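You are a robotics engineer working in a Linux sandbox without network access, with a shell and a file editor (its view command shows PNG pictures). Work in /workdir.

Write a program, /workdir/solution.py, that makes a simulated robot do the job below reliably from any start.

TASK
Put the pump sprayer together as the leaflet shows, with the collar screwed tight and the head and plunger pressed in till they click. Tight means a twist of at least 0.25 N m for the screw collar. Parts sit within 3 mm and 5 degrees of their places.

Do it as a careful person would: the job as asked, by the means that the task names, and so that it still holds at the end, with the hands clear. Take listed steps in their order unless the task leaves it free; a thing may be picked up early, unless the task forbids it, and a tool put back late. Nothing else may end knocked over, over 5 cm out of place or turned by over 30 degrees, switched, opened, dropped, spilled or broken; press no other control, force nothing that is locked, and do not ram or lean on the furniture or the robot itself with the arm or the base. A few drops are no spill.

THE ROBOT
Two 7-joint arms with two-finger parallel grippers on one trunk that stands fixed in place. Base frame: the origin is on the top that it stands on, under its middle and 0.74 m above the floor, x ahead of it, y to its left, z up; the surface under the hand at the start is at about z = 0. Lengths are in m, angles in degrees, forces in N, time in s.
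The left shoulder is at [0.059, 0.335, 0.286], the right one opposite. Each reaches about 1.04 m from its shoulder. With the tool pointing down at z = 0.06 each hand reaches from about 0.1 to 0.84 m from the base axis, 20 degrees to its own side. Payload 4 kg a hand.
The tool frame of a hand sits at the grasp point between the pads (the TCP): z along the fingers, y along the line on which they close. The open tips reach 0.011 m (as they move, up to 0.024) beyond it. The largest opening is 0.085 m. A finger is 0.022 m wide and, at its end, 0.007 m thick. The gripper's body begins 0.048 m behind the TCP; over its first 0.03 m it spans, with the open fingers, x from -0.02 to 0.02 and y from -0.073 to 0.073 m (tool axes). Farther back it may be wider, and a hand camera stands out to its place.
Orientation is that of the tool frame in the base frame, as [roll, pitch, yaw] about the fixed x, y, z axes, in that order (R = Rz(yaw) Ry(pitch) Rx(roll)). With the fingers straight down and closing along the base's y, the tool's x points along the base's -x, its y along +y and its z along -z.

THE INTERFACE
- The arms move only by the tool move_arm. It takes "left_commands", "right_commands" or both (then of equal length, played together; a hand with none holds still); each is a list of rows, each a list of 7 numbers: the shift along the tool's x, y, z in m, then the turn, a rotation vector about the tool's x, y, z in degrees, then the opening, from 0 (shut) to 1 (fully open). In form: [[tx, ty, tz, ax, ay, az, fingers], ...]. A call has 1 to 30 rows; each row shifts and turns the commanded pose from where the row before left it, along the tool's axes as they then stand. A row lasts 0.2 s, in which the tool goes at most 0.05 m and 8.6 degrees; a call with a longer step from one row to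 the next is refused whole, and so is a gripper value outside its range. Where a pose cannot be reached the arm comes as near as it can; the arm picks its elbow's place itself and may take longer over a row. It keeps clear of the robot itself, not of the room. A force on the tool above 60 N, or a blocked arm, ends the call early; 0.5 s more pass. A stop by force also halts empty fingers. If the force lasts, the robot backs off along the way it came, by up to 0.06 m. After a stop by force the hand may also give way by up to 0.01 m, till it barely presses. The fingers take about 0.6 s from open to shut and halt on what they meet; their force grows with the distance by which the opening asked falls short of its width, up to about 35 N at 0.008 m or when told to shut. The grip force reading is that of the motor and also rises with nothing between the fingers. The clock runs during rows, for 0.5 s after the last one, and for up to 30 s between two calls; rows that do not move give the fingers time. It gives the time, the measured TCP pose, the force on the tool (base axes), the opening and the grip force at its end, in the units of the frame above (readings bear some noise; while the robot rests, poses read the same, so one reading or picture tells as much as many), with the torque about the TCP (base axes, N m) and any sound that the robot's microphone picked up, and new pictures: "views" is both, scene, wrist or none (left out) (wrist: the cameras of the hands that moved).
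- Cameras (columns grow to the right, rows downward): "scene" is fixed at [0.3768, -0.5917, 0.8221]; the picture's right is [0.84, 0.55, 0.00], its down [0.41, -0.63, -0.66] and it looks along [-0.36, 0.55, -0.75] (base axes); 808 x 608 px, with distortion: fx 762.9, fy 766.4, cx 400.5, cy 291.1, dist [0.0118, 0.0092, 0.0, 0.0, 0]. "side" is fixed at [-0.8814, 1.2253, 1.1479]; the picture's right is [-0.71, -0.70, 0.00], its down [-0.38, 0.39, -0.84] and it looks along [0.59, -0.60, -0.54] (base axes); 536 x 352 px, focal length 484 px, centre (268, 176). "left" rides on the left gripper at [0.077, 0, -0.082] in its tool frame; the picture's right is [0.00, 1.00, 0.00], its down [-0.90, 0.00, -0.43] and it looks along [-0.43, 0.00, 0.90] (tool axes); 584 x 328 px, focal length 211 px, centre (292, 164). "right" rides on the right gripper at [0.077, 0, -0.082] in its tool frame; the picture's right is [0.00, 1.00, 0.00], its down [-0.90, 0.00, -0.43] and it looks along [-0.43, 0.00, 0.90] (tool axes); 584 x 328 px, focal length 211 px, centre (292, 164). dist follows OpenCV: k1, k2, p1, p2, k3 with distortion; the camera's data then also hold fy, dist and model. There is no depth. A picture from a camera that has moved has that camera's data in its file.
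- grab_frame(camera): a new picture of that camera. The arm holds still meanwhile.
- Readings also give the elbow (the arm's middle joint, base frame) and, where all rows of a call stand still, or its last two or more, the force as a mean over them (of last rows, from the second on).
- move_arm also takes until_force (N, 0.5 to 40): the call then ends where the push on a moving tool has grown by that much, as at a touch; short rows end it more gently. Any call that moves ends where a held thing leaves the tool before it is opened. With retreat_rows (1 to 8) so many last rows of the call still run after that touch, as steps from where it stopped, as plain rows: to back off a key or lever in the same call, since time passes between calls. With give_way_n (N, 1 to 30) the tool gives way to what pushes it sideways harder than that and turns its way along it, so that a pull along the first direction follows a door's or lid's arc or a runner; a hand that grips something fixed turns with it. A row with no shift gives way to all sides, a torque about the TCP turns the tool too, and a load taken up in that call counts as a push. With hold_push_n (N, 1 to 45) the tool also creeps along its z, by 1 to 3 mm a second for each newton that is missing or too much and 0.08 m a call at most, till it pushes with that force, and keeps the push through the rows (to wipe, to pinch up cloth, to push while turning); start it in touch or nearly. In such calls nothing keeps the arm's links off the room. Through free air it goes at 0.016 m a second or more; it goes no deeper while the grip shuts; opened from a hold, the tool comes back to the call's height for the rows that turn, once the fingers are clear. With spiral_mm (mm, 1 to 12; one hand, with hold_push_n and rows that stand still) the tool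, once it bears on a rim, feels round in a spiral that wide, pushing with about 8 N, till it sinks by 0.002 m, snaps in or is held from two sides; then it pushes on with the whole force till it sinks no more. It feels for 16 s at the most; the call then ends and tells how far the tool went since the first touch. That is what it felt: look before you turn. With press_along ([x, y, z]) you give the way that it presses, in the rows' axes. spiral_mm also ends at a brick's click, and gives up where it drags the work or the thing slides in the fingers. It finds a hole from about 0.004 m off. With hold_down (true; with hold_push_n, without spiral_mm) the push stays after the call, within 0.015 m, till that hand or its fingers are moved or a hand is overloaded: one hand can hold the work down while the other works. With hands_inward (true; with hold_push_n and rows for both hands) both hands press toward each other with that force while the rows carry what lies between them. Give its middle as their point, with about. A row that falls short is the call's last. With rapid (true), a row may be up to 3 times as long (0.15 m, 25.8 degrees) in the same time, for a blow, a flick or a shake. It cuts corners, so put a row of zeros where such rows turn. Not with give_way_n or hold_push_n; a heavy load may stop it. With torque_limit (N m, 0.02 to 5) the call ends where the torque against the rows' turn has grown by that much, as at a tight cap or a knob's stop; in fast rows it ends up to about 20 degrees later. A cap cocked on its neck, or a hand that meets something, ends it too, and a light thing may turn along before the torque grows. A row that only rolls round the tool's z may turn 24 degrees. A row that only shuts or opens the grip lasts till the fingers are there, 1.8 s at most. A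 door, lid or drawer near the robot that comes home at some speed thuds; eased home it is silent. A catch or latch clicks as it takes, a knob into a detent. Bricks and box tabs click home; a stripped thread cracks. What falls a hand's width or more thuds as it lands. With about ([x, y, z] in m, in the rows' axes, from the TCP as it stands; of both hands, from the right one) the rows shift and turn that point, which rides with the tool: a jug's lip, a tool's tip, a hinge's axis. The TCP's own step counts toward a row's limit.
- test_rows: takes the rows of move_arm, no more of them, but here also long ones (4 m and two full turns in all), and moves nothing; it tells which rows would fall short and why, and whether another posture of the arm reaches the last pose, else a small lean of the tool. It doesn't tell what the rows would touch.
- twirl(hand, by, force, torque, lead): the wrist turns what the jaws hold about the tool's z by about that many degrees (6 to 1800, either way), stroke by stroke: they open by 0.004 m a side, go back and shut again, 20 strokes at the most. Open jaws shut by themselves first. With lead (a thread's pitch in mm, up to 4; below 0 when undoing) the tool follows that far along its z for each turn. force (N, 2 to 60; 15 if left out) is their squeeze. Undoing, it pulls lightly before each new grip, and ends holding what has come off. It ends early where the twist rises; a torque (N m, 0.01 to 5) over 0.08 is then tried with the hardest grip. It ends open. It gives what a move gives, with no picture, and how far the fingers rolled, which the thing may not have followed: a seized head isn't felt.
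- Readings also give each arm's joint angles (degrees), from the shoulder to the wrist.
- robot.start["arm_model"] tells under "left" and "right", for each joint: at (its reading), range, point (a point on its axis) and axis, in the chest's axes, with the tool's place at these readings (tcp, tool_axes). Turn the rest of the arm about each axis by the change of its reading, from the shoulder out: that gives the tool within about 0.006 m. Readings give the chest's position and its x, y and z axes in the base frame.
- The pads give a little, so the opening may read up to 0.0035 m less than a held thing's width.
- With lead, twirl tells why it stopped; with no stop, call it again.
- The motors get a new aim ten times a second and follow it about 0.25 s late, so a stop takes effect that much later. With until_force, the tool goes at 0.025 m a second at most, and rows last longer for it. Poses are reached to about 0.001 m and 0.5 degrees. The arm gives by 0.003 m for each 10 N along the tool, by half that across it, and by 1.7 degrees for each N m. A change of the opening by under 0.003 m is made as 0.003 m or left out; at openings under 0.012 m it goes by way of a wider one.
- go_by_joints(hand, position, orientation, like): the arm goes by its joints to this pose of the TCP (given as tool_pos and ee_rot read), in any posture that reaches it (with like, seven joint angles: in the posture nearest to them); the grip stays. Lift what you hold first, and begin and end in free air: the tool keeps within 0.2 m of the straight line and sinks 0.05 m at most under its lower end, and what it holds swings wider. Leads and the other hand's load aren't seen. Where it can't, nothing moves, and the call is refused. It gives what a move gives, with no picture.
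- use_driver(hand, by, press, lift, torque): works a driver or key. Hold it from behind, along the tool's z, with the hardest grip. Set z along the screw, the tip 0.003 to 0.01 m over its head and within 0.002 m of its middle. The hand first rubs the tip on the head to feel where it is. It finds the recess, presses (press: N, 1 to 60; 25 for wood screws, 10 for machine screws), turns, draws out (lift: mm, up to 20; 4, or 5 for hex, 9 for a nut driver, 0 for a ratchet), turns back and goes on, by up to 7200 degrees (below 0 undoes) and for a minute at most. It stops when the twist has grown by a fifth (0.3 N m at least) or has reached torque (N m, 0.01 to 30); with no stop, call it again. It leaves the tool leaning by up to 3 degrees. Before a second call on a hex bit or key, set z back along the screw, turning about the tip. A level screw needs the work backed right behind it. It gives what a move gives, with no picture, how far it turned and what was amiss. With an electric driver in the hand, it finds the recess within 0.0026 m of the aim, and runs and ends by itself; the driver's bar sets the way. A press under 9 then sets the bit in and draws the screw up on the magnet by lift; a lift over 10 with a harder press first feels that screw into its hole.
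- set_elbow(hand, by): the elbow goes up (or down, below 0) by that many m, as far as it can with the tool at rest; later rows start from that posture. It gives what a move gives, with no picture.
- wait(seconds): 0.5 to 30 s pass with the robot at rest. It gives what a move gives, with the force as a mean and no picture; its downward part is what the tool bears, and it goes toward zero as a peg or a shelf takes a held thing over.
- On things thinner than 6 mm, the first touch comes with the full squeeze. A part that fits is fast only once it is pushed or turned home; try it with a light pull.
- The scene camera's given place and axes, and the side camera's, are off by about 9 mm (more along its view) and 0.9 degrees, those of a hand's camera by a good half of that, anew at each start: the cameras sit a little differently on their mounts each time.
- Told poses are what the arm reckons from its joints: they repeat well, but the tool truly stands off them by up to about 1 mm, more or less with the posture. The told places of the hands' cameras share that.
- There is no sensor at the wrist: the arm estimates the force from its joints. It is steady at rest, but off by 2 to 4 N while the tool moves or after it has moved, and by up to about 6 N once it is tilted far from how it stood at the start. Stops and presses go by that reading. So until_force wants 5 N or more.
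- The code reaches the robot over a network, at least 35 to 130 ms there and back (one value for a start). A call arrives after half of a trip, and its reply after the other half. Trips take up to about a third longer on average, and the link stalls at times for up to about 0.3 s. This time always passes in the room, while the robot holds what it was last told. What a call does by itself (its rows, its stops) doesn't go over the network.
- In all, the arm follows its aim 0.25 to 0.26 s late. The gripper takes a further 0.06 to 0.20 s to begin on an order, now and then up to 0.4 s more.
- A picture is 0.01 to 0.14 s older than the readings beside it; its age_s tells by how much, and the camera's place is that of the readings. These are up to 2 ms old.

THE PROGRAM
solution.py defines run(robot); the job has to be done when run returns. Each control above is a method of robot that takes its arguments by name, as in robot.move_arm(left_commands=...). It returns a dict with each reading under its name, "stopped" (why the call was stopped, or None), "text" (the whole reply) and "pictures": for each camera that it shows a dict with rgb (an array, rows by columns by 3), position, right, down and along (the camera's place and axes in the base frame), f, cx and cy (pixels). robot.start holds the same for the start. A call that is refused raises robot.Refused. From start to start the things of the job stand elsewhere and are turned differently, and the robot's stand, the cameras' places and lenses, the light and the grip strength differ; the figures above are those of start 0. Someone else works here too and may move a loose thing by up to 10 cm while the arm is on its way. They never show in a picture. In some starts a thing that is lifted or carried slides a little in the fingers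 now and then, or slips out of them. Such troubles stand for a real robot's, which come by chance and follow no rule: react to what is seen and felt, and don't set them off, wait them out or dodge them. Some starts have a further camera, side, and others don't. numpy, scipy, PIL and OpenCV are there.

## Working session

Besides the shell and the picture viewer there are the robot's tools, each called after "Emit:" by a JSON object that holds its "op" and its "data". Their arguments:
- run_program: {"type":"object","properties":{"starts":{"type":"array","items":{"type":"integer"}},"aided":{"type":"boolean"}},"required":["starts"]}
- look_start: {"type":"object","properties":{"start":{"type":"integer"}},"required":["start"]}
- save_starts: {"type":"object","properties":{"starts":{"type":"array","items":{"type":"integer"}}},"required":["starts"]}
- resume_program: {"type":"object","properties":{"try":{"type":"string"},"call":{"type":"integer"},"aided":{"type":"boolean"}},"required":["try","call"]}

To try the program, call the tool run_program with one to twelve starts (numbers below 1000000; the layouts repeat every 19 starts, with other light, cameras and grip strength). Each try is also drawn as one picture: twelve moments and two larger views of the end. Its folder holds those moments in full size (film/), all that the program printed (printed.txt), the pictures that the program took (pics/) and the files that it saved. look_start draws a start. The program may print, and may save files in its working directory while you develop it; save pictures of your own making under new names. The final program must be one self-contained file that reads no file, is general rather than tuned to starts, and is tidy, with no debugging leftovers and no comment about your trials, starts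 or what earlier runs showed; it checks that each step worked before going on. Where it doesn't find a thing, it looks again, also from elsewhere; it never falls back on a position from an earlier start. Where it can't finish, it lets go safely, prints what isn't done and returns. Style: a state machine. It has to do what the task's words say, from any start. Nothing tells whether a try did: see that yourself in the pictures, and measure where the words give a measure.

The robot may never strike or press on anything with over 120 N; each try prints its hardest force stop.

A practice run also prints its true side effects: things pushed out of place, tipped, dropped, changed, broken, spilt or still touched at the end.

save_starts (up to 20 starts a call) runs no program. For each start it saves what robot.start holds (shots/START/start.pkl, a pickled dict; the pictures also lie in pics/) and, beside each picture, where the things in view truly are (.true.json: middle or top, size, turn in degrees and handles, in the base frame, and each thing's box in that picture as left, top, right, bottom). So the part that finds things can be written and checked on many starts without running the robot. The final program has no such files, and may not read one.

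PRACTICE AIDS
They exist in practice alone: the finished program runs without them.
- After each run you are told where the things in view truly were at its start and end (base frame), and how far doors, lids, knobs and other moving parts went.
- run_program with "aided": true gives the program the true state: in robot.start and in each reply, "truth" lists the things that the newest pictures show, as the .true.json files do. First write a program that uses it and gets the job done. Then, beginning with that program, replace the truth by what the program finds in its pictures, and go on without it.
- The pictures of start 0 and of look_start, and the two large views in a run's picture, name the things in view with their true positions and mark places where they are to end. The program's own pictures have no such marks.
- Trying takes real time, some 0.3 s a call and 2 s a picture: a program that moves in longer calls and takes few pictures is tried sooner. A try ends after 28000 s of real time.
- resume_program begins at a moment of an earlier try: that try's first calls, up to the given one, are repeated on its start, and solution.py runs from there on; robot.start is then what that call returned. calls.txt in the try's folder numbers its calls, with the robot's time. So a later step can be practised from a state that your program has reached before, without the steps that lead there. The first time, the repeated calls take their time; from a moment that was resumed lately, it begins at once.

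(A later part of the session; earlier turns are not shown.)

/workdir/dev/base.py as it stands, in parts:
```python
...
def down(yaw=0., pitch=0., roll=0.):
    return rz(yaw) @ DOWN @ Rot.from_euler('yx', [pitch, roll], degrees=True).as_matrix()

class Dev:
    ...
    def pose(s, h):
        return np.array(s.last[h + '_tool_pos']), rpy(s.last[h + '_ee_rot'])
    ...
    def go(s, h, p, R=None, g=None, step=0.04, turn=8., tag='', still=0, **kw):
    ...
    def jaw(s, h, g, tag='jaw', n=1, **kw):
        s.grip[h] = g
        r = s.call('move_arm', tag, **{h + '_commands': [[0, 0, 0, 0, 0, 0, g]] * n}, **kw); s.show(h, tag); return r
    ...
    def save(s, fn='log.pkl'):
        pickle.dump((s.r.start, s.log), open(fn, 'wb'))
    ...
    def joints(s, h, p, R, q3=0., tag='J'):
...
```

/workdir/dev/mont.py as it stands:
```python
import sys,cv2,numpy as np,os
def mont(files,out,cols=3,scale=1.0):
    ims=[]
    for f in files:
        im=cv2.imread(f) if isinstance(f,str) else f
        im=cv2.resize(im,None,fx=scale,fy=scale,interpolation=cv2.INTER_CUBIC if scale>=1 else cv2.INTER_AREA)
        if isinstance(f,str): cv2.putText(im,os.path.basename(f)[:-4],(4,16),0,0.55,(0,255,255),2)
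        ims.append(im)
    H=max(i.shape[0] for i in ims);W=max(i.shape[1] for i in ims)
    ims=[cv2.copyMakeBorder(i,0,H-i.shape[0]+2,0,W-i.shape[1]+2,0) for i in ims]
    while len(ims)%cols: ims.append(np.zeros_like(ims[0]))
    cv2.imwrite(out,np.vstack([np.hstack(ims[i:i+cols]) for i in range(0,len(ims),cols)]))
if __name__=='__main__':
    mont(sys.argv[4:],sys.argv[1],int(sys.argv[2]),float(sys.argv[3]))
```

View /workdir/v/m.png

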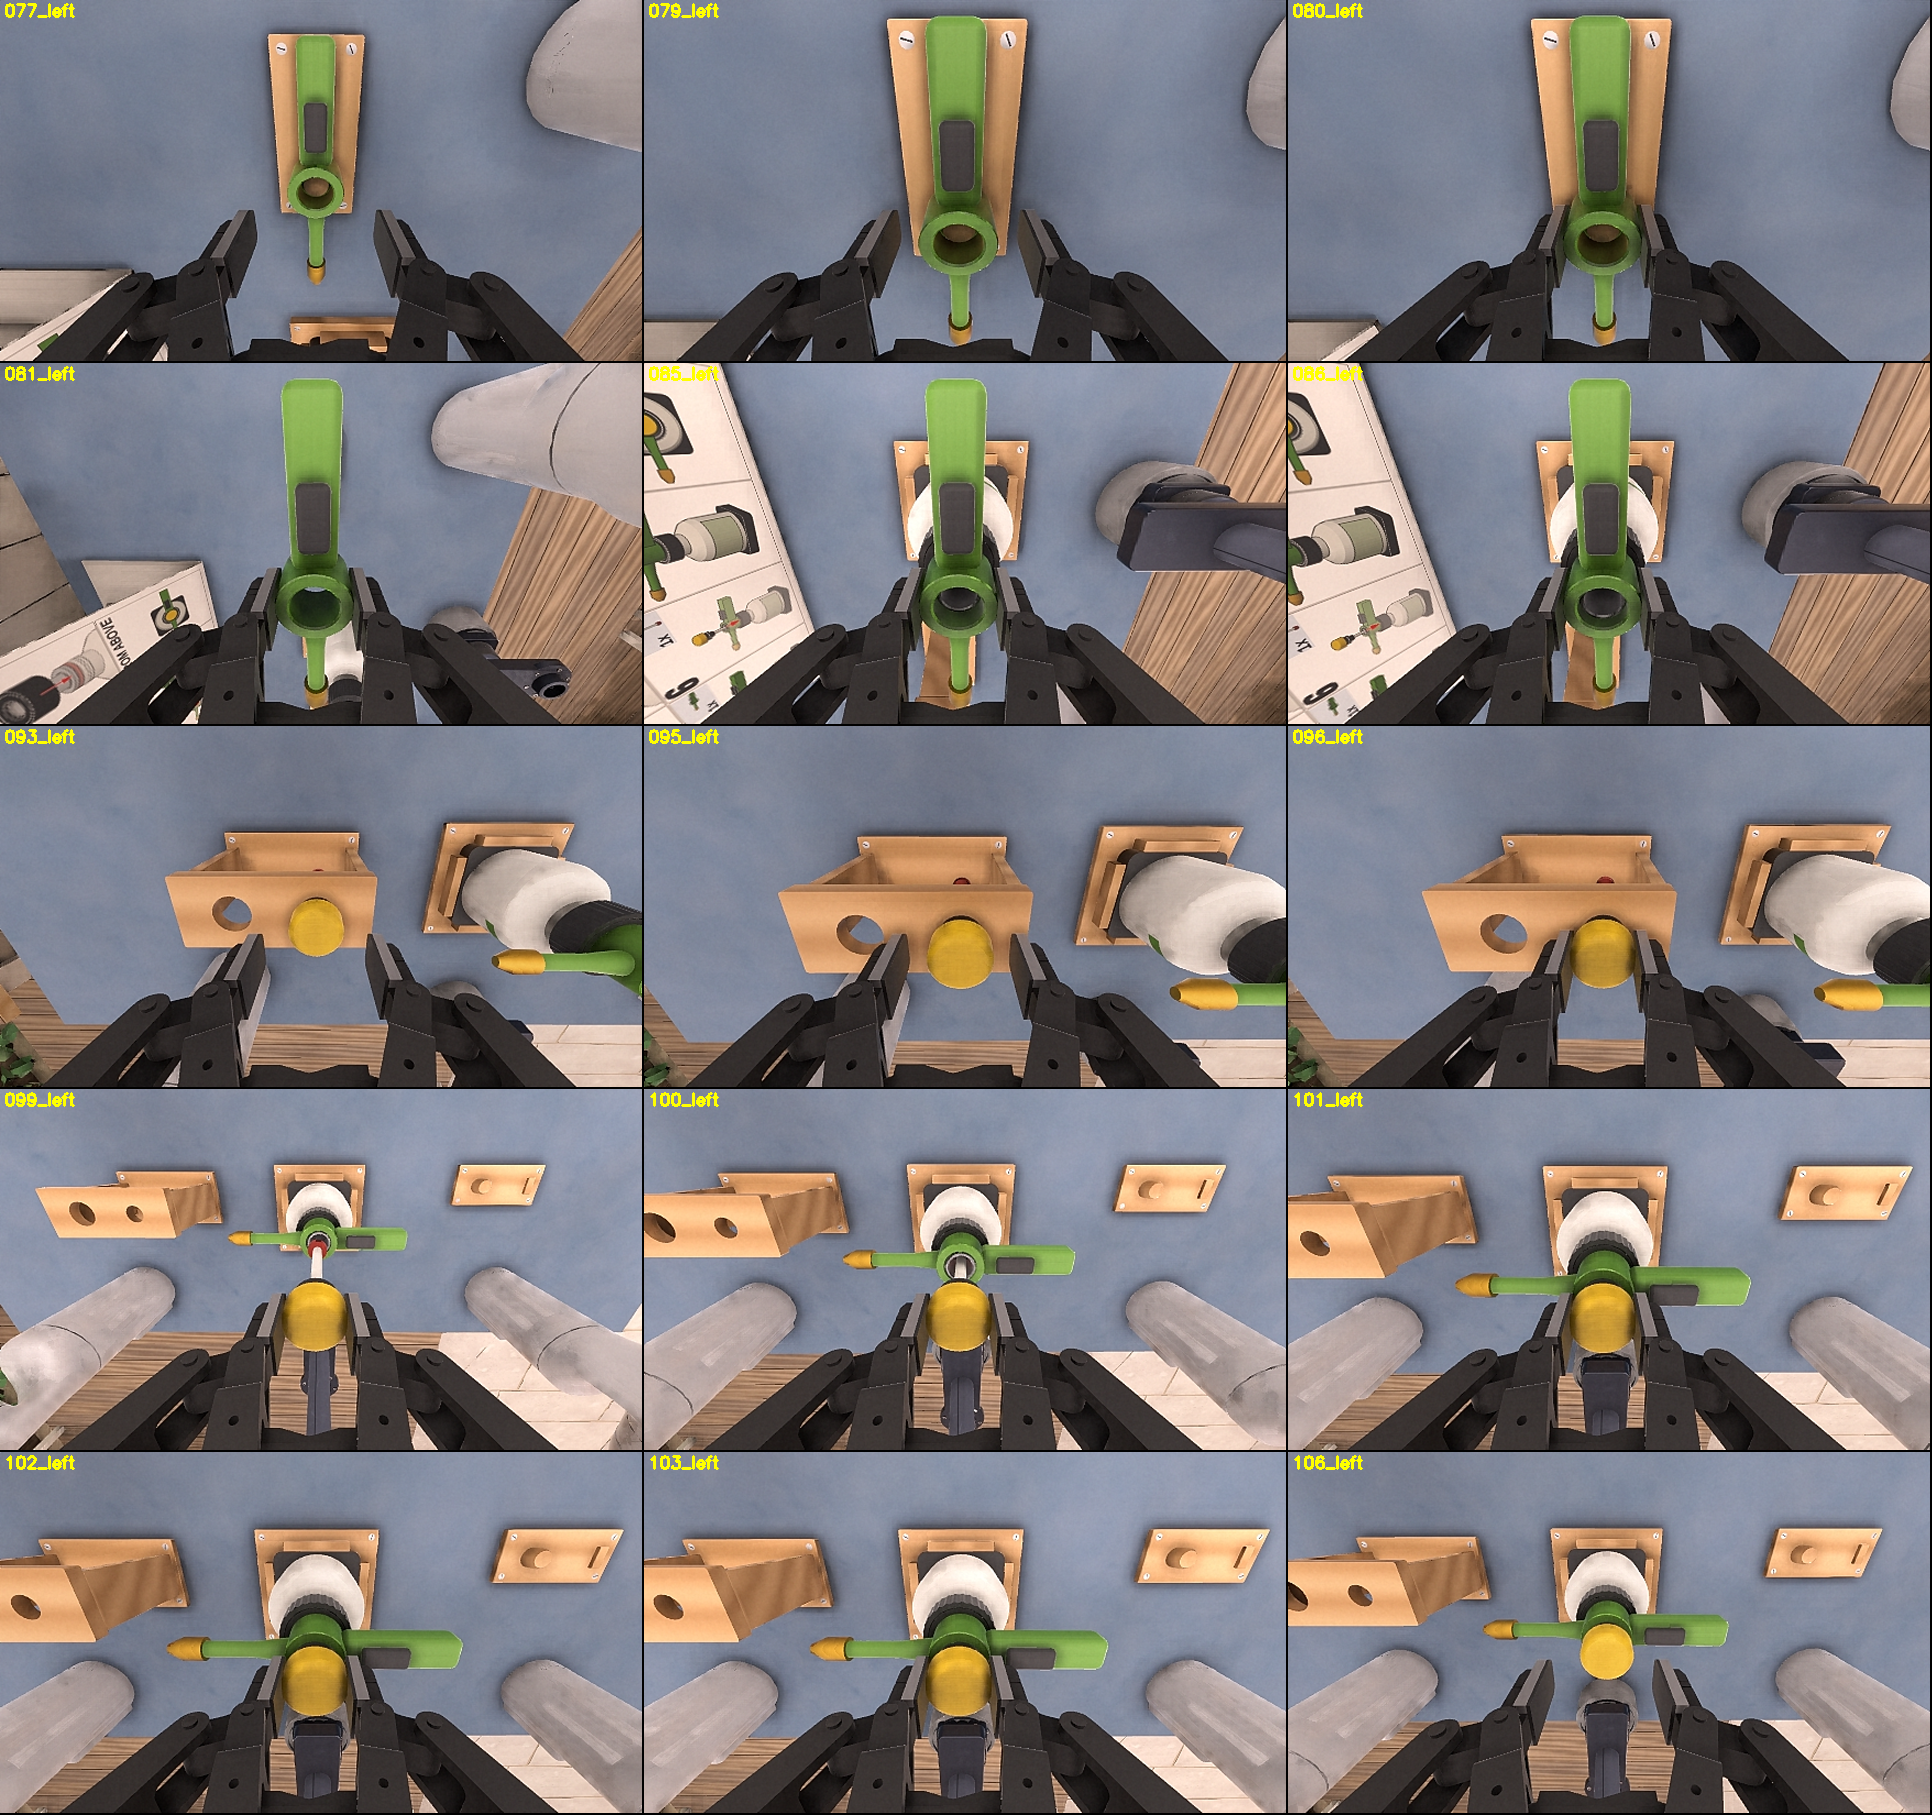

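```bash
cd /workdir; cat > dev/e6.py <<'E'
def run(robot):
    d = Dev(robot)
    try:
        d.go('left', d.pose('left')[0] * [1, 1, 0] + [0, 0, 0.4]); d.go('right', d.pose('right')[0] * [1, 1, 0] + [0, 0, 0.4])
        for h, o, sg in (('left', 'right', 1), ('right', 'left', -1)):
            d.joints(o, [0.2, -sg * 0.85, 0.4], down(sg * 90), tag='park')
            y0 = 180 + 0 * sg
            d.joints(h, [0.22, 0.0, 0.36], down(y0))
            d.go(h, [0.22, 0.0, 0.36], down(y0), still=2, views='wrist', tag='cal')
            d.go(h, [0.25, -0.12, 0.32], down(y0 + 50), still=2, views='wrist', tag='cal')
            d.go(h, [0.25, 0.0, 0.30], down(y0 + 90), still=2, views='wrist', tag='cal')
            d.go(h, [0.2, 0.0, 0.24], down(y0, 20), still=2, views='wrist', tag='cal')
            d.go(h, [0.2, 0.12, 0.32], down(y0 - 50), still=2, views='wrist', tag='cal')
            d.go(h, [0.25, 0.0, 0.30], down(y0 - 90), still=2, views='wrist', tag='cal')
            d.go(h, [0.16, 0.0, 0.22], down(y0, -25), still=2, views='wrist', tag='cal')
            d.go(h, [0.3, 0.0, 0.4], down(y0), tag='up')
        d.joints('left', [0.3, 0.27, 0.3], down(-90))
        d.joints('right', [0.3, -0.03, 0.42], down(-90, -55))
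        for yaw, g in ((-90, 1), (-90, 0.6), (-180, 0.6), (-135, 0.6)):
            d.go('left', [0.3, 0.27, 0.3], down(yaw), g=g, still=3)
            d.jaw('right', 1, views='wrist', tag='hand')
    finally:
        d.save()
E
python3 - <<'E'
exec(open('/workdir/dev/base.py').read())
np.set_printoptions(precision=2,suppress=True)
for a in ((-90,-55),(-90,55),(90,55),(90,-55),(180,20)):
    R=down(*a); print(a,'z',R[:,2],'cam',R@[.077,0,-.082],'look',R@[-.43,0,.9])
E
```

```text
(-90, -55) z [ 0.   -0.82 -0.57] cam [-0.    0.11 -0.02] look [ 0.   -0.98 -0.16]
(-90, 55) z [-0.    0.82 -0.57] cam [ 0.   -0.02  0.11] look [-0.    0.49 -0.87]
(90, 55) z [-0.   -0.82 -0.57] cam [0.   0.02 0.11] look [-0.   -0.49 -0.87]
(90, -55) z [ 0.    0.82 -0.57] cam [-0.   -0.11 -0.02] look [ 0.    0.98 -0.16]
(180, 20) z [ 0.34 -0.   -0.94] cam [ 0.04 -0.    0.1 ] look [-0.1   0.   -0.99]
```

```bash
cd /workdir; sed -i "s/d.joints('right', \[0.3, -0.03, 0.42\], down(-90, -55))/d.joints('right', [0.3, 0.09, 0.42], down(90, -55))/" dev/e6.py; cat dev/base.py dev/kin.py dev/e6.py > solution.py
```

```text
(no output)
```

Emit:
{"op": "run_program", "data": {"starts": [10,5,14], "aided": true}}

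```text
start 10: the program ran to its end; ended at 98 s after 32 calls; force stops 0; side effects: none; picture: runs/009_start10/film.png
truly, at the start (base frame, m): neck seal middle [0.139, 0.11, 0.006], turned -58.0 degrees; pump barrel middle [0.23, 0.27, 0.092], turned -90.0 degrees; screw collar middle [0.11, -0.227, 0.011], turned -52.0 degrees; sprayer head middle [0.25, -0.248, 0.025], turned -90.0 degrees; pump plunger middle [0.23, 0.21, 0.099], turned -90.0 degrees; sprayer leaflet middle [0.531, 0.068, 0.133], turned -90.0 degrees; sprayer bottle middle [0.21, 0.0, 0.069], turned -90.0 degrees; glass polish tub middle [0.58, 0.52, 0.045], turned -72.0 degrees
truly, at the end (base frame, m): neck seal middle [0.139, 0.11, 0.006], turned -58.0 degrees; pump barrel middle [0.23, 0.27, 0.092], turned -90.0 degrees; screw collar middle [0.11, -0.227, 0.011], turned -52.0 degrees; sprayer head middle [0.25, -0.248, 0.025], turned -90.0 degrees; pump plunger middle [0.23, 0.21, 0.099], turned -90.0 degrees; sprayer leaflet middle [0.531, 0.068, 0.133], turned -90.0 degrees; sprayer bottle middle [0.21, 0.0, 0.069], turned -90.0 degrees
29, 0.02] w=0.0853 gf=0.1 q=[79.8, 10.9, 24.0, 96.5, -4.6, 73.5, -144.8] stop=None 
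cal            t=75.3 right p=[0.1601, -0.0004, 0.2201] r=[-179.7, 25.2, 0.1] F=[0.9, 0.2, -0.4] T=[0.03, 0.18, 0.17] w=0.0853 gf=0.0 q=[62.2, 20.0, 10.2, 105.3, -24.5, 72.6, -41.1] stop=None 
up             t=77.2 right p=[0.3003, 0.0006, 0.4003] r=[180.0, -0.1, -0.1] F=[-1.2, 0.2, -0.1] T=[-0.07, -0.1, -0.04] w=0.0853 gf=0.0 q=[63.8, 12.9, 13.4, 74.8, -2.9, 92.6, -50.9] stop=None 
like [  13.7   -7.2    0.   114.5   -0.    72.6 -103.7]
J              t=82.5 left p=[0.2998, 0.2695, 0.3001] r=[180.0, 0.2, 89.9] F=[1.4, 2.1, 0.9] T=[-0.25, 0.32, 0.14] w=0.0853 gf=0.1 q=[12.5, -7.2, -1.0, 114.5, -0.3, 72.6, -103.4] stop=None 
like [ 34.5  -0.4  -0.  110.7 -60.9  50.6 -91.4]
J              t=86.1 right p=[0.2998, 0.0893, 0.4202] r=[179.9, 54.9, -90.1] F=[-1.0, -0.6, -0.7] T=[0.08, -0.1, -0.09] w=0.0853 gf=0.0 q=[47.5, -0.8, 12.9, 111.0, -60.4, 50.6, -91.9] stop=None 
               t=87.5 left p=[0.2995, 0.2703, 0.3001] r=[180.0, 0.2, 89.9] F=[1.3, 2.3, 0.5] T=[-0.3, 0.28, 0.15] w=0.0853 gf=0.0 q=[12.4, -7.3, -0.9, 114.6, -0.3, 72.6, -103.2] stop=None 
hand           t=88.2 right p=[0.2997, 0.0894, 0.4201] r=[179.9, 54.9, -90.0] F=[-1.0, -0.5, -0.7] T=[0.07, -0.09, -0.06] w=0.0853 gf=0.0 q=[47.6, -0.8, 12.9, 110.9, -60.4, 50.6, -91.9] stop=None 
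               t=89.7 left p=[0.3009, 0.2703, 0.3001] r=[180.0, -0.5, 89.9] F=[-0.1, 1.5, 0.7] T=[-0.18, 0.07, 0.18] w=0.0512 gf=0.1 q=[12.6, -7.0, -1.5, 114.4, 0.4, 72.7, -104.1] stop=None 
hand           t=90.4 right p=[0.2997, 0.0894, 0.4201] r=[179.9, 54.8, -90.0] F=[-1.0, -0.5, -0.7] T=[0.07, -0.07, -0.08] w=0.0853 gf=0.0 q=[47.6, -0.8, 12.9, 110.9, -60.4, 50.6, -91.9] stop=None 
               t=94.0 left p=[0.2994, 0.2696, 0.2995] r=[-180.0, 0.0, 0.2] F=[2.1, 1.1, 0.0] T=[-0.1, 0.32, 0.12] w=0.0512 gf=0.1 q=[20.2, -7.5, 5.5, 114.9, 0.7, 72.5, -15.2] stop=None 
hand           t=94.8 right p=[0.2997, 0.0894, 0.4201] r=[179.9, 54.8, -90.0] F=[-1.0, -0.4, -0.7] T=[0.07, -0.08, -0.08] w=0.0853 gf=0.1 q=[47.6, -0.8, 12.9, 110.9, -60.4, 50.6, -91.9] stop=None 
               t=97.2 left p=[0.2998, 0.2706, 0.3001] r=[179.8, 0.0, 44.9] F=[2.0, 0.4, 1.2] T=[0.0, 0.26, 0.07] w=0.0512 gf=0.2 q=[15.0, -7.4, 1.3, 114.7, 0.1, 72.6, -58.6] stop=None 
hand           t=98.0 right p=[0.2997, 0.0894, 0.4201] r=[179.9, 54.8, -90.0] F=[-1.0, -0.5, -0.8] T=[0.09, -0.09, -0.07] w=0.0853 gf=0.0 q=[47.6, -0.8, 12.9, 110.9, -60.4, 50.6, -91.9] stop=None

start 5: the program ran to its end; ended at 97 s after 32 calls; force stops 0; side effects: none; picture: runs/009_start5/film.png
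truly, at the start (base frame, m): neck seal middle [0.032, 0.084, 0.006], turned -73.0 degrees; pump barrel middle [0.23, 0.27, 0.092], turned -90.0 degrees; screw collar middle [0.072, -0.177, 0.011], turned -78.0 degrees; sprayer head middle [0.25, -0.248, 0.025], turned -90.0 degrees; pump plunger middle [0.23, 0.21, 0.099], turned -90.0 degrees; sprayer leaflet middle [0.443, 0.076, 0.133], turned -91.0 degrees; sprayer bottle middle [0.21, 0.0, 0.069], turned -90.0 degrees
truly, at the end (base frame, m): neck seal middle [0.032, 0.084, 0.006], turned -73.0 degrees; pump barrel middle [0.23, 0.27, 0.092], turned -90.0 degrees; screw collar middle [0.072, -0.177, 0.011], turned -78.0 degrees; sprayer head middle [0.25, -0.248, 0.025], turned -90.0 degrees; pump plunger middle [0.23, 0.21, 0.099], turned -90.0 degrees; sprayer leaflet middle [0.443, 0.076, 0.133], turned -91.0 degrees; sprayer bottle middle [0.21, 0.0, 0.069], turned -90.0 degrees
 3.1, 0.6] T=[-0.27, -0.17, -0.06] w=0.085 gf=0.2 q=[81.0, 11.0, 25.9, 96.4, -5.2, 73.7, -143.9] stop=None 
cal            t=73.7 right p=[0.16, 0.0005, 0.2198] r=[179.8, 24.9, -0.1] F=[1.0, 2.5, -0.8] T=[-0.47, 0.15, 0.12] w=0.085 gf=0.0 q=[63.1, 20.2, 10.8, 105.0, -24.3, 72.8, -41.7] stop=None 
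up             t=76.2 right p=[0.2997, 0.0001, 0.3988] r=[-179.9, 0.1, -0.1] F=[1.3, 0.6, -0.8] T=[0.1, 0.05, -0.05] w=0.085 gf=0.1 q=[64.1, 12.8, 14.0, 75.3, -3.2, 92.3, -50.7] stop=None 
like [  13.7   -7.2    0.   114.6    0.    72.6 -103.7]
J              t=81.4 left p=[0.2996, 0.2695, 0.3004] r=[179.8, 0.1, 90.1] F=[0.5, 3.0, -0.6] T=[-0.39, 0.19, -0.07] w=0.085 gf=0.1 q=[13.0, -7.4, -0.7, 114.6, -0.1, 72.5, -103.7] stop=None 
like [ 34.5  -0.4  -0.  110.8 -60.9  50.6 -91.4]
J              t=85.7 right p=[0.3, 0.0897, 0.4203] r=[-180.0, 54.9, -90.1] F=[1.1, 2.5, 0.1] T=[0.51, 0.13, -0.09] w=0.085 gf=0.0 q=[43.4, -0.7, 8.8, 110.9, -60.5, 50.4, -91.9] stop=None 
               t=87.1 left p=[0.2998, 0.2696, 0.3003] r=[179.9, 0.1, 90.1] F=[0.5, 2.9, -0.7] T=[-0.37, 0.19, -0.07] w=0.085 gf=0.0 q=[12.9, -7.3, -0.7, 114.6, -0.2, 72.6, -103.7] stop=None 
hand           t=87.8 right p=[0.2999, 0.0898, 0.4203] r=[-180.0, 54.9, -90.1] F=[0.9, 2.6, 0.1] T=[0.5, 0.12, -0.11] w=0.085 gf=0.1 q=[43.4, -0.7, 8.8, 110.9, -60.5, 50.4, -91.9] stop=None 
               t=89.2 left p=[0.3006, 0.2705, 0.2991] r=[-179.7, -0.2, 89.6] F=[0.3, 2.3, -0.1] T=[-0.28, 0.12, -0.08] w=0.0511 gf=0.0 q=[13.0, -6.8, -0.7, 114.4, 0.1, 72.7, -103.3] stop=None 
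hand           t=89.9 right p=[0.2999, 0.0898, 0.4203] r=[-180.0, 54.9, -90.1] F=[0.9, 2.6, 0.1] T=[0.5, 0.12, -0.1] w=0.085 gf=0.1 q=[43.4, -0.7, 8.8, 110.9, -60.5, 50.4, -91.9] stop=None 
               t=93.5 left p=[0.2998, 0.2698, 0.3002] r=[-179.8, 0.0, 0.4] F=[0.9, 1.6, -0.1] T=[-0.17, 0.18, -0.1] w=0.0511 gf=0.0 q=[20.5, -7.4, 5.6, 114.6, 1.0, 72.7, -15.6] stop=None 
hand           t=94.2 right p=[0.2999, 0.0898, 0.4203] r=[-180.0, 54.9, -90.1] F=[0.9, 2.6, 0.0] T=[0.51, 0.12, -0.11] w=0.085 gf=0.0 q=[43.4, -0.7, 8.8, 110.9, -60.5, 50.4, -91.9] stop=None 
               t=96.6 left p=[0.2993, 0.2699, 0.3005] r=[179.7, -0.2, 44.6] F=[-1.6, 0.7, -1.8] T=[0.08, -0.07, -0.05] w=0.0511 gf=0.0 q=[15.3, -7.6, 1.3, 114.8, 0.2, 72.4, -58.7] stop=None 
hand           t=97.3 right p=[0.2999, 0.0899, 0.4203] r=[-180.0, 54.9, -90.1] F=[0.9, 2.6, 0.0] T=[0.51, 0.12, -0.11] w=0.085 gf=0.0 q=[43.4, -0.7, 8.7, 110.9, -60.5, 50.4, -91.9] stop=None

start 14: the program ran to its end; ended at 98 s after 32 calls; force stops 0; side effects: none; picture: runs/009_start14/film.png
truly, at the start (base frame, m): neck seal middle [0.13, 0.23, 0.006], turned -97.0 degrees; pump barrel middle [0.23, 0.27, 0.092], turned -90.0 degrees; screw collar middle [0.111, -0.144, 0.011], turned -113.0 degrees; sprayer head middle [0.25, -0.248, 0.025], turned -90.0 degrees; pump plunger middle [0.23, 0.21, 0.099], turned -90.0 degrees; sprayer leaflet middle [0.394, 0.057, 0.133], turned -90.0 degrees; sprayer bottle middle [0.21, 0.0, 0.069], turned -90.0 degrees; glass polish tub middle [0.58, 0.52, 0.045], turned -72.0 degrees
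truly, at the end (base frame, m): neck seal middle [0.13, 0.23, 0.006], turned -97.0 degrees; pump barrel middle [0.23, 0.27, 0.092], turned -90.0 degrees; screw collar middle [0.111, -0.144, 0.011], turned -113.0 degrees; sprayer head middle [0.25, -0.248, 0.025], turned -90.0 degrees; pump plunger middle [0.23, 0.21, 0.099], turned -90.0 degrees; sprayer leaflet middle [0.394, 0.057, 0.133], turned -90.0 degrees; sprayer bottle middle [0.21, 0.0, 0.069], turned -90.0 degrees
.0 q=[80.8, 10.9, 25.7, 96.5, -5.2, 73.6, -144.2] stop=None 
cal            t=75.7 right p=[0.1607, -0.0001, 0.2205] r=[179.5, 25.0, -0.2] F=[0.1, -0.8, -0.7] T=[0.16, -0.07, -0.06] w=0.0851 gf=0.1 q=[63.8, 20.4, 11.7, 104.7, -24.3, 73.4, -41.5] stop=None 
up             t=77.6 right p=[0.2997, -0.0013, 0.3992] r=[-179.7, -0.1, -0.2] F=[0.9, 0.1, 1.4] T=[0.0, 0.2, -0.13] w=0.0851 gf=0.1 q=[64.9, 12.4, 14.9, 75.7, -3.2, 92.0, -50.7] stop=None 
like [  13.7   -7.2    0.   114.5   -0.    72.7 -103.7]
J              t=82.8 left p=[0.3, 0.2701, 0.3007] r=[179.9, 0.2, 90.1] F=[-0.8, -0.8, -0.2] T=[0.16, -0.12, -0.06] w=0.0851 gf=0.1 q=[9.2, -7.3, -3.8, 114.4, -0.7, 72.6, -102.8] stop=None 
like [ 34.5  -0.4  -0.  110.8 -60.9  50.6 -91.4]
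J              t=86.4 right p=[0.3001, 0.09, 0.4202] r=[-179.9, 55.2, -89.7] F=[-1.9, -1.1, -2.8] T=[0.74, -0.41, -0.52] w=0.0851 gf=0.0 q=[48.6, -0.7, 14.2, 111.1, -61.0, 50.7, -91.0] stop=None 
               t=87.8 left p=[0.2995, 0.2694, 0.2998] r=[-179.7, -0.1, 89.7] F=[0.1, -0.3, -0.3] T=[0.06, -0.03, -0.05] w=0.0851 gf=0.1 q=[9.3, -6.9, -4.0, 114.3, -0.4, 72.8, -102.9] stop=None 
hand           t=88.5 right p=[0.2998, 0.0902, 0.4201] r=[-179.8, 55.2, -89.6] F=[-1.9, -1.1, -2.8] T=[0.74, -0.42, -0.52] w=0.0851 gf=0.0 q=[48.6, -0.7, 14.1, 111.1, -61.0, 50.7, -91.0] stop=None 
               t=89.9 left p=[0.3005, 0.2702, 0.2995] r=[179.8, -0.1, 90.0] F=[0.3, 0.2, -0.1] T=[-0.07, -0.08, -0.02] w=0.0512 gf=0.1 q=[9.2, -7.1, -4.0, 114.5, -0.4, 72.4, -103.1] stop=None 
hand           t=90.7 right p=[0.2999, 0.0902, 0.4201] r=[-179.8, 55.2, -89.6] F=[-1.8, -1.1, -2.8] T=[0.75, -0.41, -0.51] w=0.0851 gf=0.1 q=[48.6, -0.7, 14.2, 111.1, -61.0, 50.7, -91.0] stop=None 
               t=94.2 left p=[0.3004, 0.2698, 0.2992] r=[-179.8, 0.2, 0.0] F=[-0.4, -0.4, -1.1] T=[0.05, -0.03, -0.04] w=0.0512 gf=0.1 q=[17.0, -7.0, 2.6, 114.5, 0.5, 72.6, -14.6] stop=None 
hand           t=95.0 right p=[0.2998, 0.0902, 0.4201] r=[-179.8, 55.2, -89.6] F=[-1.8, -1.0, -2.7] T=[0.74, -0.41, -0.51] w=0.0851 gf=0.0 q=[48.6, -0.7, 14.1, 111.1, -61.0, 50.7, -91.0] stop=None 
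               t=97.4 left p=[0.2999, 0.2706, 0.2997] r=[179.7, -0.2, 45.1] F=[0.1, 0.2, -0.6] T=[-0.14, -0.09, -0.24] w=0.0512 gf=0.1 q=[11.9, -7.4, -1.5, 114.8, -0.2, 72.3, -58.4] stop=None 
hand           t=98.2 right p=[0.2998, 0.0902, 0.4201] r=[-179.8, 55.2, -89.6] F=[-1.8, -1.0, -2.8] T=[0.73, -0.4, -0.51] w=0.0851 gf=0.0 q=[48.6, -0.7, 14.1, 111.1, -61.0, 50.7, -91.0] stop=None
```

```bash
cd /workdir; ls runs; cut -c1-320 runs/009_start10/printed.txt | sed 's/F=\[[^]]*\] T=\[[^]]*\]//' | head -42
```

```text
002_start1
003_start10
004_start10
005_start10
006_start10
007_start10
008_start10
009_start10
009_start14
009_start5
               t=0.8 left p=[0.469, 0.2739, 0.4002] r=[-180.0, 0.1, -180.0]  w=0.0853 gf=0.0 q=[-34.0, 26.1, -70.2, 72.3, 24.7, 97.4, 149.3] stop=None 
               t=1.6 right p=[0.3662, -0.0864, 0.4002] r=[180.0, 0.1, -180.0]  w=0.0853 gf=0.2 q=[23.1, 11.6, -19.7, 77.2, 4.0, 91.8, 137.6] stop=None 
like [-75.1  33.6   0.   43.   -0.  103.4 -14.9]
park           t=10.1 right p=[0.1998, -0.8502, 0.3999] r=[179.9, 0.2, -90.0]  w=0.0853 gf=0.1 q=[-73.6, 33.7, 3.7, 42.7, -2.0, 103.8, -13.8] stop=None 
like [ 63.9   7.4   0.   88.7  -0.   83.9 -63.9]
J              t=21.5 left p=[0.2203, -0.0002, 0.3599] r=[-179.8, 0.2, 0.0]  w=0.0853 gf=0.0 q=[60.3, 7.7, -4.1, 88.4, 0.5, 84.1, -64.5] stop=None 
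cal            t=22.7 left p=[0.2202, -0.0001, 0.36] r=[179.8, -0.2, 0.0]  w=0.0853 gf=0.2 q=[60.4, 7.3, -4.2, 88.9, 0.6, 83.5, -64.6] stop=None 
cal            t=25.1 left p=[0.2493, -0.1194, 0.3198] r=[-179.9, 0.0, 50.1]  w=0.0853 gf=0.0 q=[70.1, 24.7, 5.2, 72.4, -2.2, 83.1, -115.3] stop=None 
cal            t=27.1 left p=[0.2506, -0.0002, 0.2999] r=[179.9, 0.1, 89.8]  w=0.0853 gf=0.0 q=[70.4, 10.7, 12.9, 96.1, -2.5, 73.4, -146.8] stop=None 
cal            t=30.4 left p=[0.1995, 0.0001, 0.2402] r=[-179.8, -19.9, 0.0]  w=0.0853 gf=0.1 q=[80.0, 9.5, -4.5, 113.2, 24.5, 58.1, -97.8] stop=None 
cal            t=33.0 left p=[0.2, 0.1199, 0.3198] r=[179.8, 0.0, -49.7]  w=0.0853 gf=0.1 q=[75.3, -8.1, 16.6, 111.3, 2.1, 76.4, -9.6] stop=None 
cal            t=35.2 left p=[0.2493, 0.0002, 0.2998] r=[-179.7, 0.0, -90.0]  w=0.0853 gf=0.0 q=[73.3, 10.6, 15.9, 96.4, -2.7, 73.2, 33.2] stop=None 
cal            t=38.6 left p=[0.1604, -0.0002, 0.2198] r=[-180.0, 25.0, -0.4]  w=0.0853 gf=0.1 q=[76.9, 21.5, 29.6, 105.5, -29.4, 76.1, -34.7] stop=None 
up             t=41.1 left p=[0.2998, 0.0007, 0.3996] r=[179.9, 0.2, 0.1]  w=0.0853 gf=0.1 q=[79.8, 13.8, 35.7, 75.7, -8.2, 93.1, -45.4] stop=None 
like [-75.1  33.6   0.   43.   -0.  103.4 -14.9]
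park           t=51.6 left p=[0.2005, 0.8498, 0.4001] r=[-179.8, 0.1, 90.1]  w=0.0853 gf=0.0 q=[-73.4, 33.7, 3.9, 42.8, -2.0, 103.8, -13.9] stop=None 
like [ 63.9   7.4   0.   88.7  -0.   83.9 -63.9]
J              t=58.6 right p=[0.22, -0.0001, 0.3595] r=[-180.0, -0.1, 0.0]  w=0.0853 gf=0.1 q=[60.0, 7.5, -4.6, 88.8, 0.7, 83.7, -64.7] stop=None 
cal            t=59.8 right p=[0.2202, -0.0002, 0.3604] r=[-179.9, -0.1, 0.0]  w=0.0853 gf=0.0 q=[60.0, 7.4, -4.6, 88.6, 0.7, 83.8, -64.7] stop=None 
cal            t=62.2 right p=[0.2495, -0.1203, 0.3202] r=[-179.7, 0.3, 50.2]  w=0.0853 gf=0.1 q=[48.1, -2.8, 0.7, 106.9, -0.2, 76.2, 2.9] stop=None 
cal            t=64.2 right p=[0.2504, 0.0011, 0.3] r=[179.8, 0.0, 90.0]  w=0.0853 gf=0.1 q=[57.8, 11.0, -2.8, 95.5, 0.7, 73.4, 29.3] stop=None 
cal            t=67.6 right p=[0.2003, -0.0006, 0.2397] r=[180.0, -20.1, 0.0]  w=0.0853 gf=0.2 q=[91.7, 9.0, 9.0, 113.9, 22.3, 56.6, -95.2] stop=None 
cal            t=69.9 right p=[0.2013, 0.12, 0.3197] r=[179.9, -0.2, -50.2]  w=0.0853 gf=0.0 q=[82.3, 22.6, 15.2, 76.1, -5.7, 82.2, -117.6] stop=None 
cal            t=71.9 right p=[0.2488, 0.0001, 0.2999] r=[180.0, 0.1, -90.0]  w=0.0853 gf=0.1 q=[79.8, 10.9, 24.0, 96.5, -4.6, 73.5, -144.8] stop=None 
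cal            t=75.3 right p=[0.1601, -0.0004, 0.2201] r=[-179.7, 25.2, 0.1]  w=0.0853 gf=0.0 q=[62.2, 20.0, 10.2, 105.3, -24.5, 72.6, -41.1] stop=None 
up             t=77.2 right p=[0.3003, 0.0006, 0.4003] r=[180.0, -0.1, -0.1]  w=0.0853 gf=0.0 q=[63.8, 12.9, 13.4, 74.8, -2.9, 92.6, -50.9] stop=None 
like [  13.7   -7.2    0.   114.5   -0.    72.6 -103.7]
J              t=82.5 left p=[0.2998, 0.2695, 0.3001] r=[180.0, 0.2, 89.9]  w=0.0853 gf=0.1 q=[12.5, -7.2, -1.0, 114.5, -0.3, 72.6, -103.4] stop=None 
like [ 34.5  -0.4  -0.  110.7 -60.9  50.6 -91.4]
J              t=86.1 right p=[0.2998, 0.0893, 0.4202] r=[179.9, 54.9, -90.1]  w=0.0853 gf=0.0 q=[47.5, -0.8, 12.9, 111.0, -60.4, 50.6, -91.9] stop=None 
               t=87.5 left p=[0.2995, 0.2703, 0.3001] r=[180.0, 0.2, 89.9]  w=0.0853 gf=0.0 q=[12.4, -7.3, -0.9, 114.6, -0.3, 72.6, -103.2] stop=None 
hand           t=88.2 right p=[0.2997, 0.0894, 0.4201] r=[179.9, 54.9, -90.0]  w=0.0853 gf=0.0 q=[47.6, -0.8, 12.9, 110.9, -60.4, 50.6, -91.9] stop=None 
               t=89.7 left p=[0.3009, 0.2703, 0.3001] r=[180.0, -0.5, 89.9]  w=0.0512 gf=0.1 q=[12.6, -7.0, -1.5, 114.4, 0.4, 72.7, -104.1] stop=None 
hand           t=90.4 right p=[0.2997, 0.0894, 0.4201] r=[179.9, 54.8, -90.0]  w=0.0853 gf=0.0 q=[47.6, -0.8, 12.9, 110.9, -60.4, 50.6, -91.9] stop=None 
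               t=94.0 left p=[0.2994, 0.2696, 0.2995] r=[-180.0, 0.0, 0.2]  w=0.0512 gf=0.1 q=[20.2, -7.5, 5.5, 114.9, 0.7, 72.5, -15.2] stop=None 
hand           t=94.8 right p=[0.2997, 0.0894, 0.4201] r=[179.9, 54.8, -90.0]  w=0.0853 gf=0.1 q=[47.6, -0.8, 12.9, 110.9, -60.4, 50.6, -91.9] stop=None 
               t=97.2 left p=[0.2998, 0.2706, 0.3001] r=[179.8, 0.0, 44.9]  w=0.0512 gf=0.2 q=[15.0, -7.4, 1.3, 114.7, 0.1, 72.6, -58.6] stop=None 
hand           t=98.0 right p=[0.2997, 0.0894, 0.4201] r=[179.9, 54.8, -90.0]  w=0.0853 gf=0.0 q=[47.6, -0.8, 12.9, 110.9, -60.4, 50.6, -91.9] stop=None 
```

```bash
cd /workdir; P=runs/009_start14/pics; python3 dev/mont.py v/m.png 3 1.0 $(ls $P/*_left.png | tail -n 7) $(ls $P/*_right.png | tail -n 4|sed -n '1p;3p')
```

```text
(no output)
```

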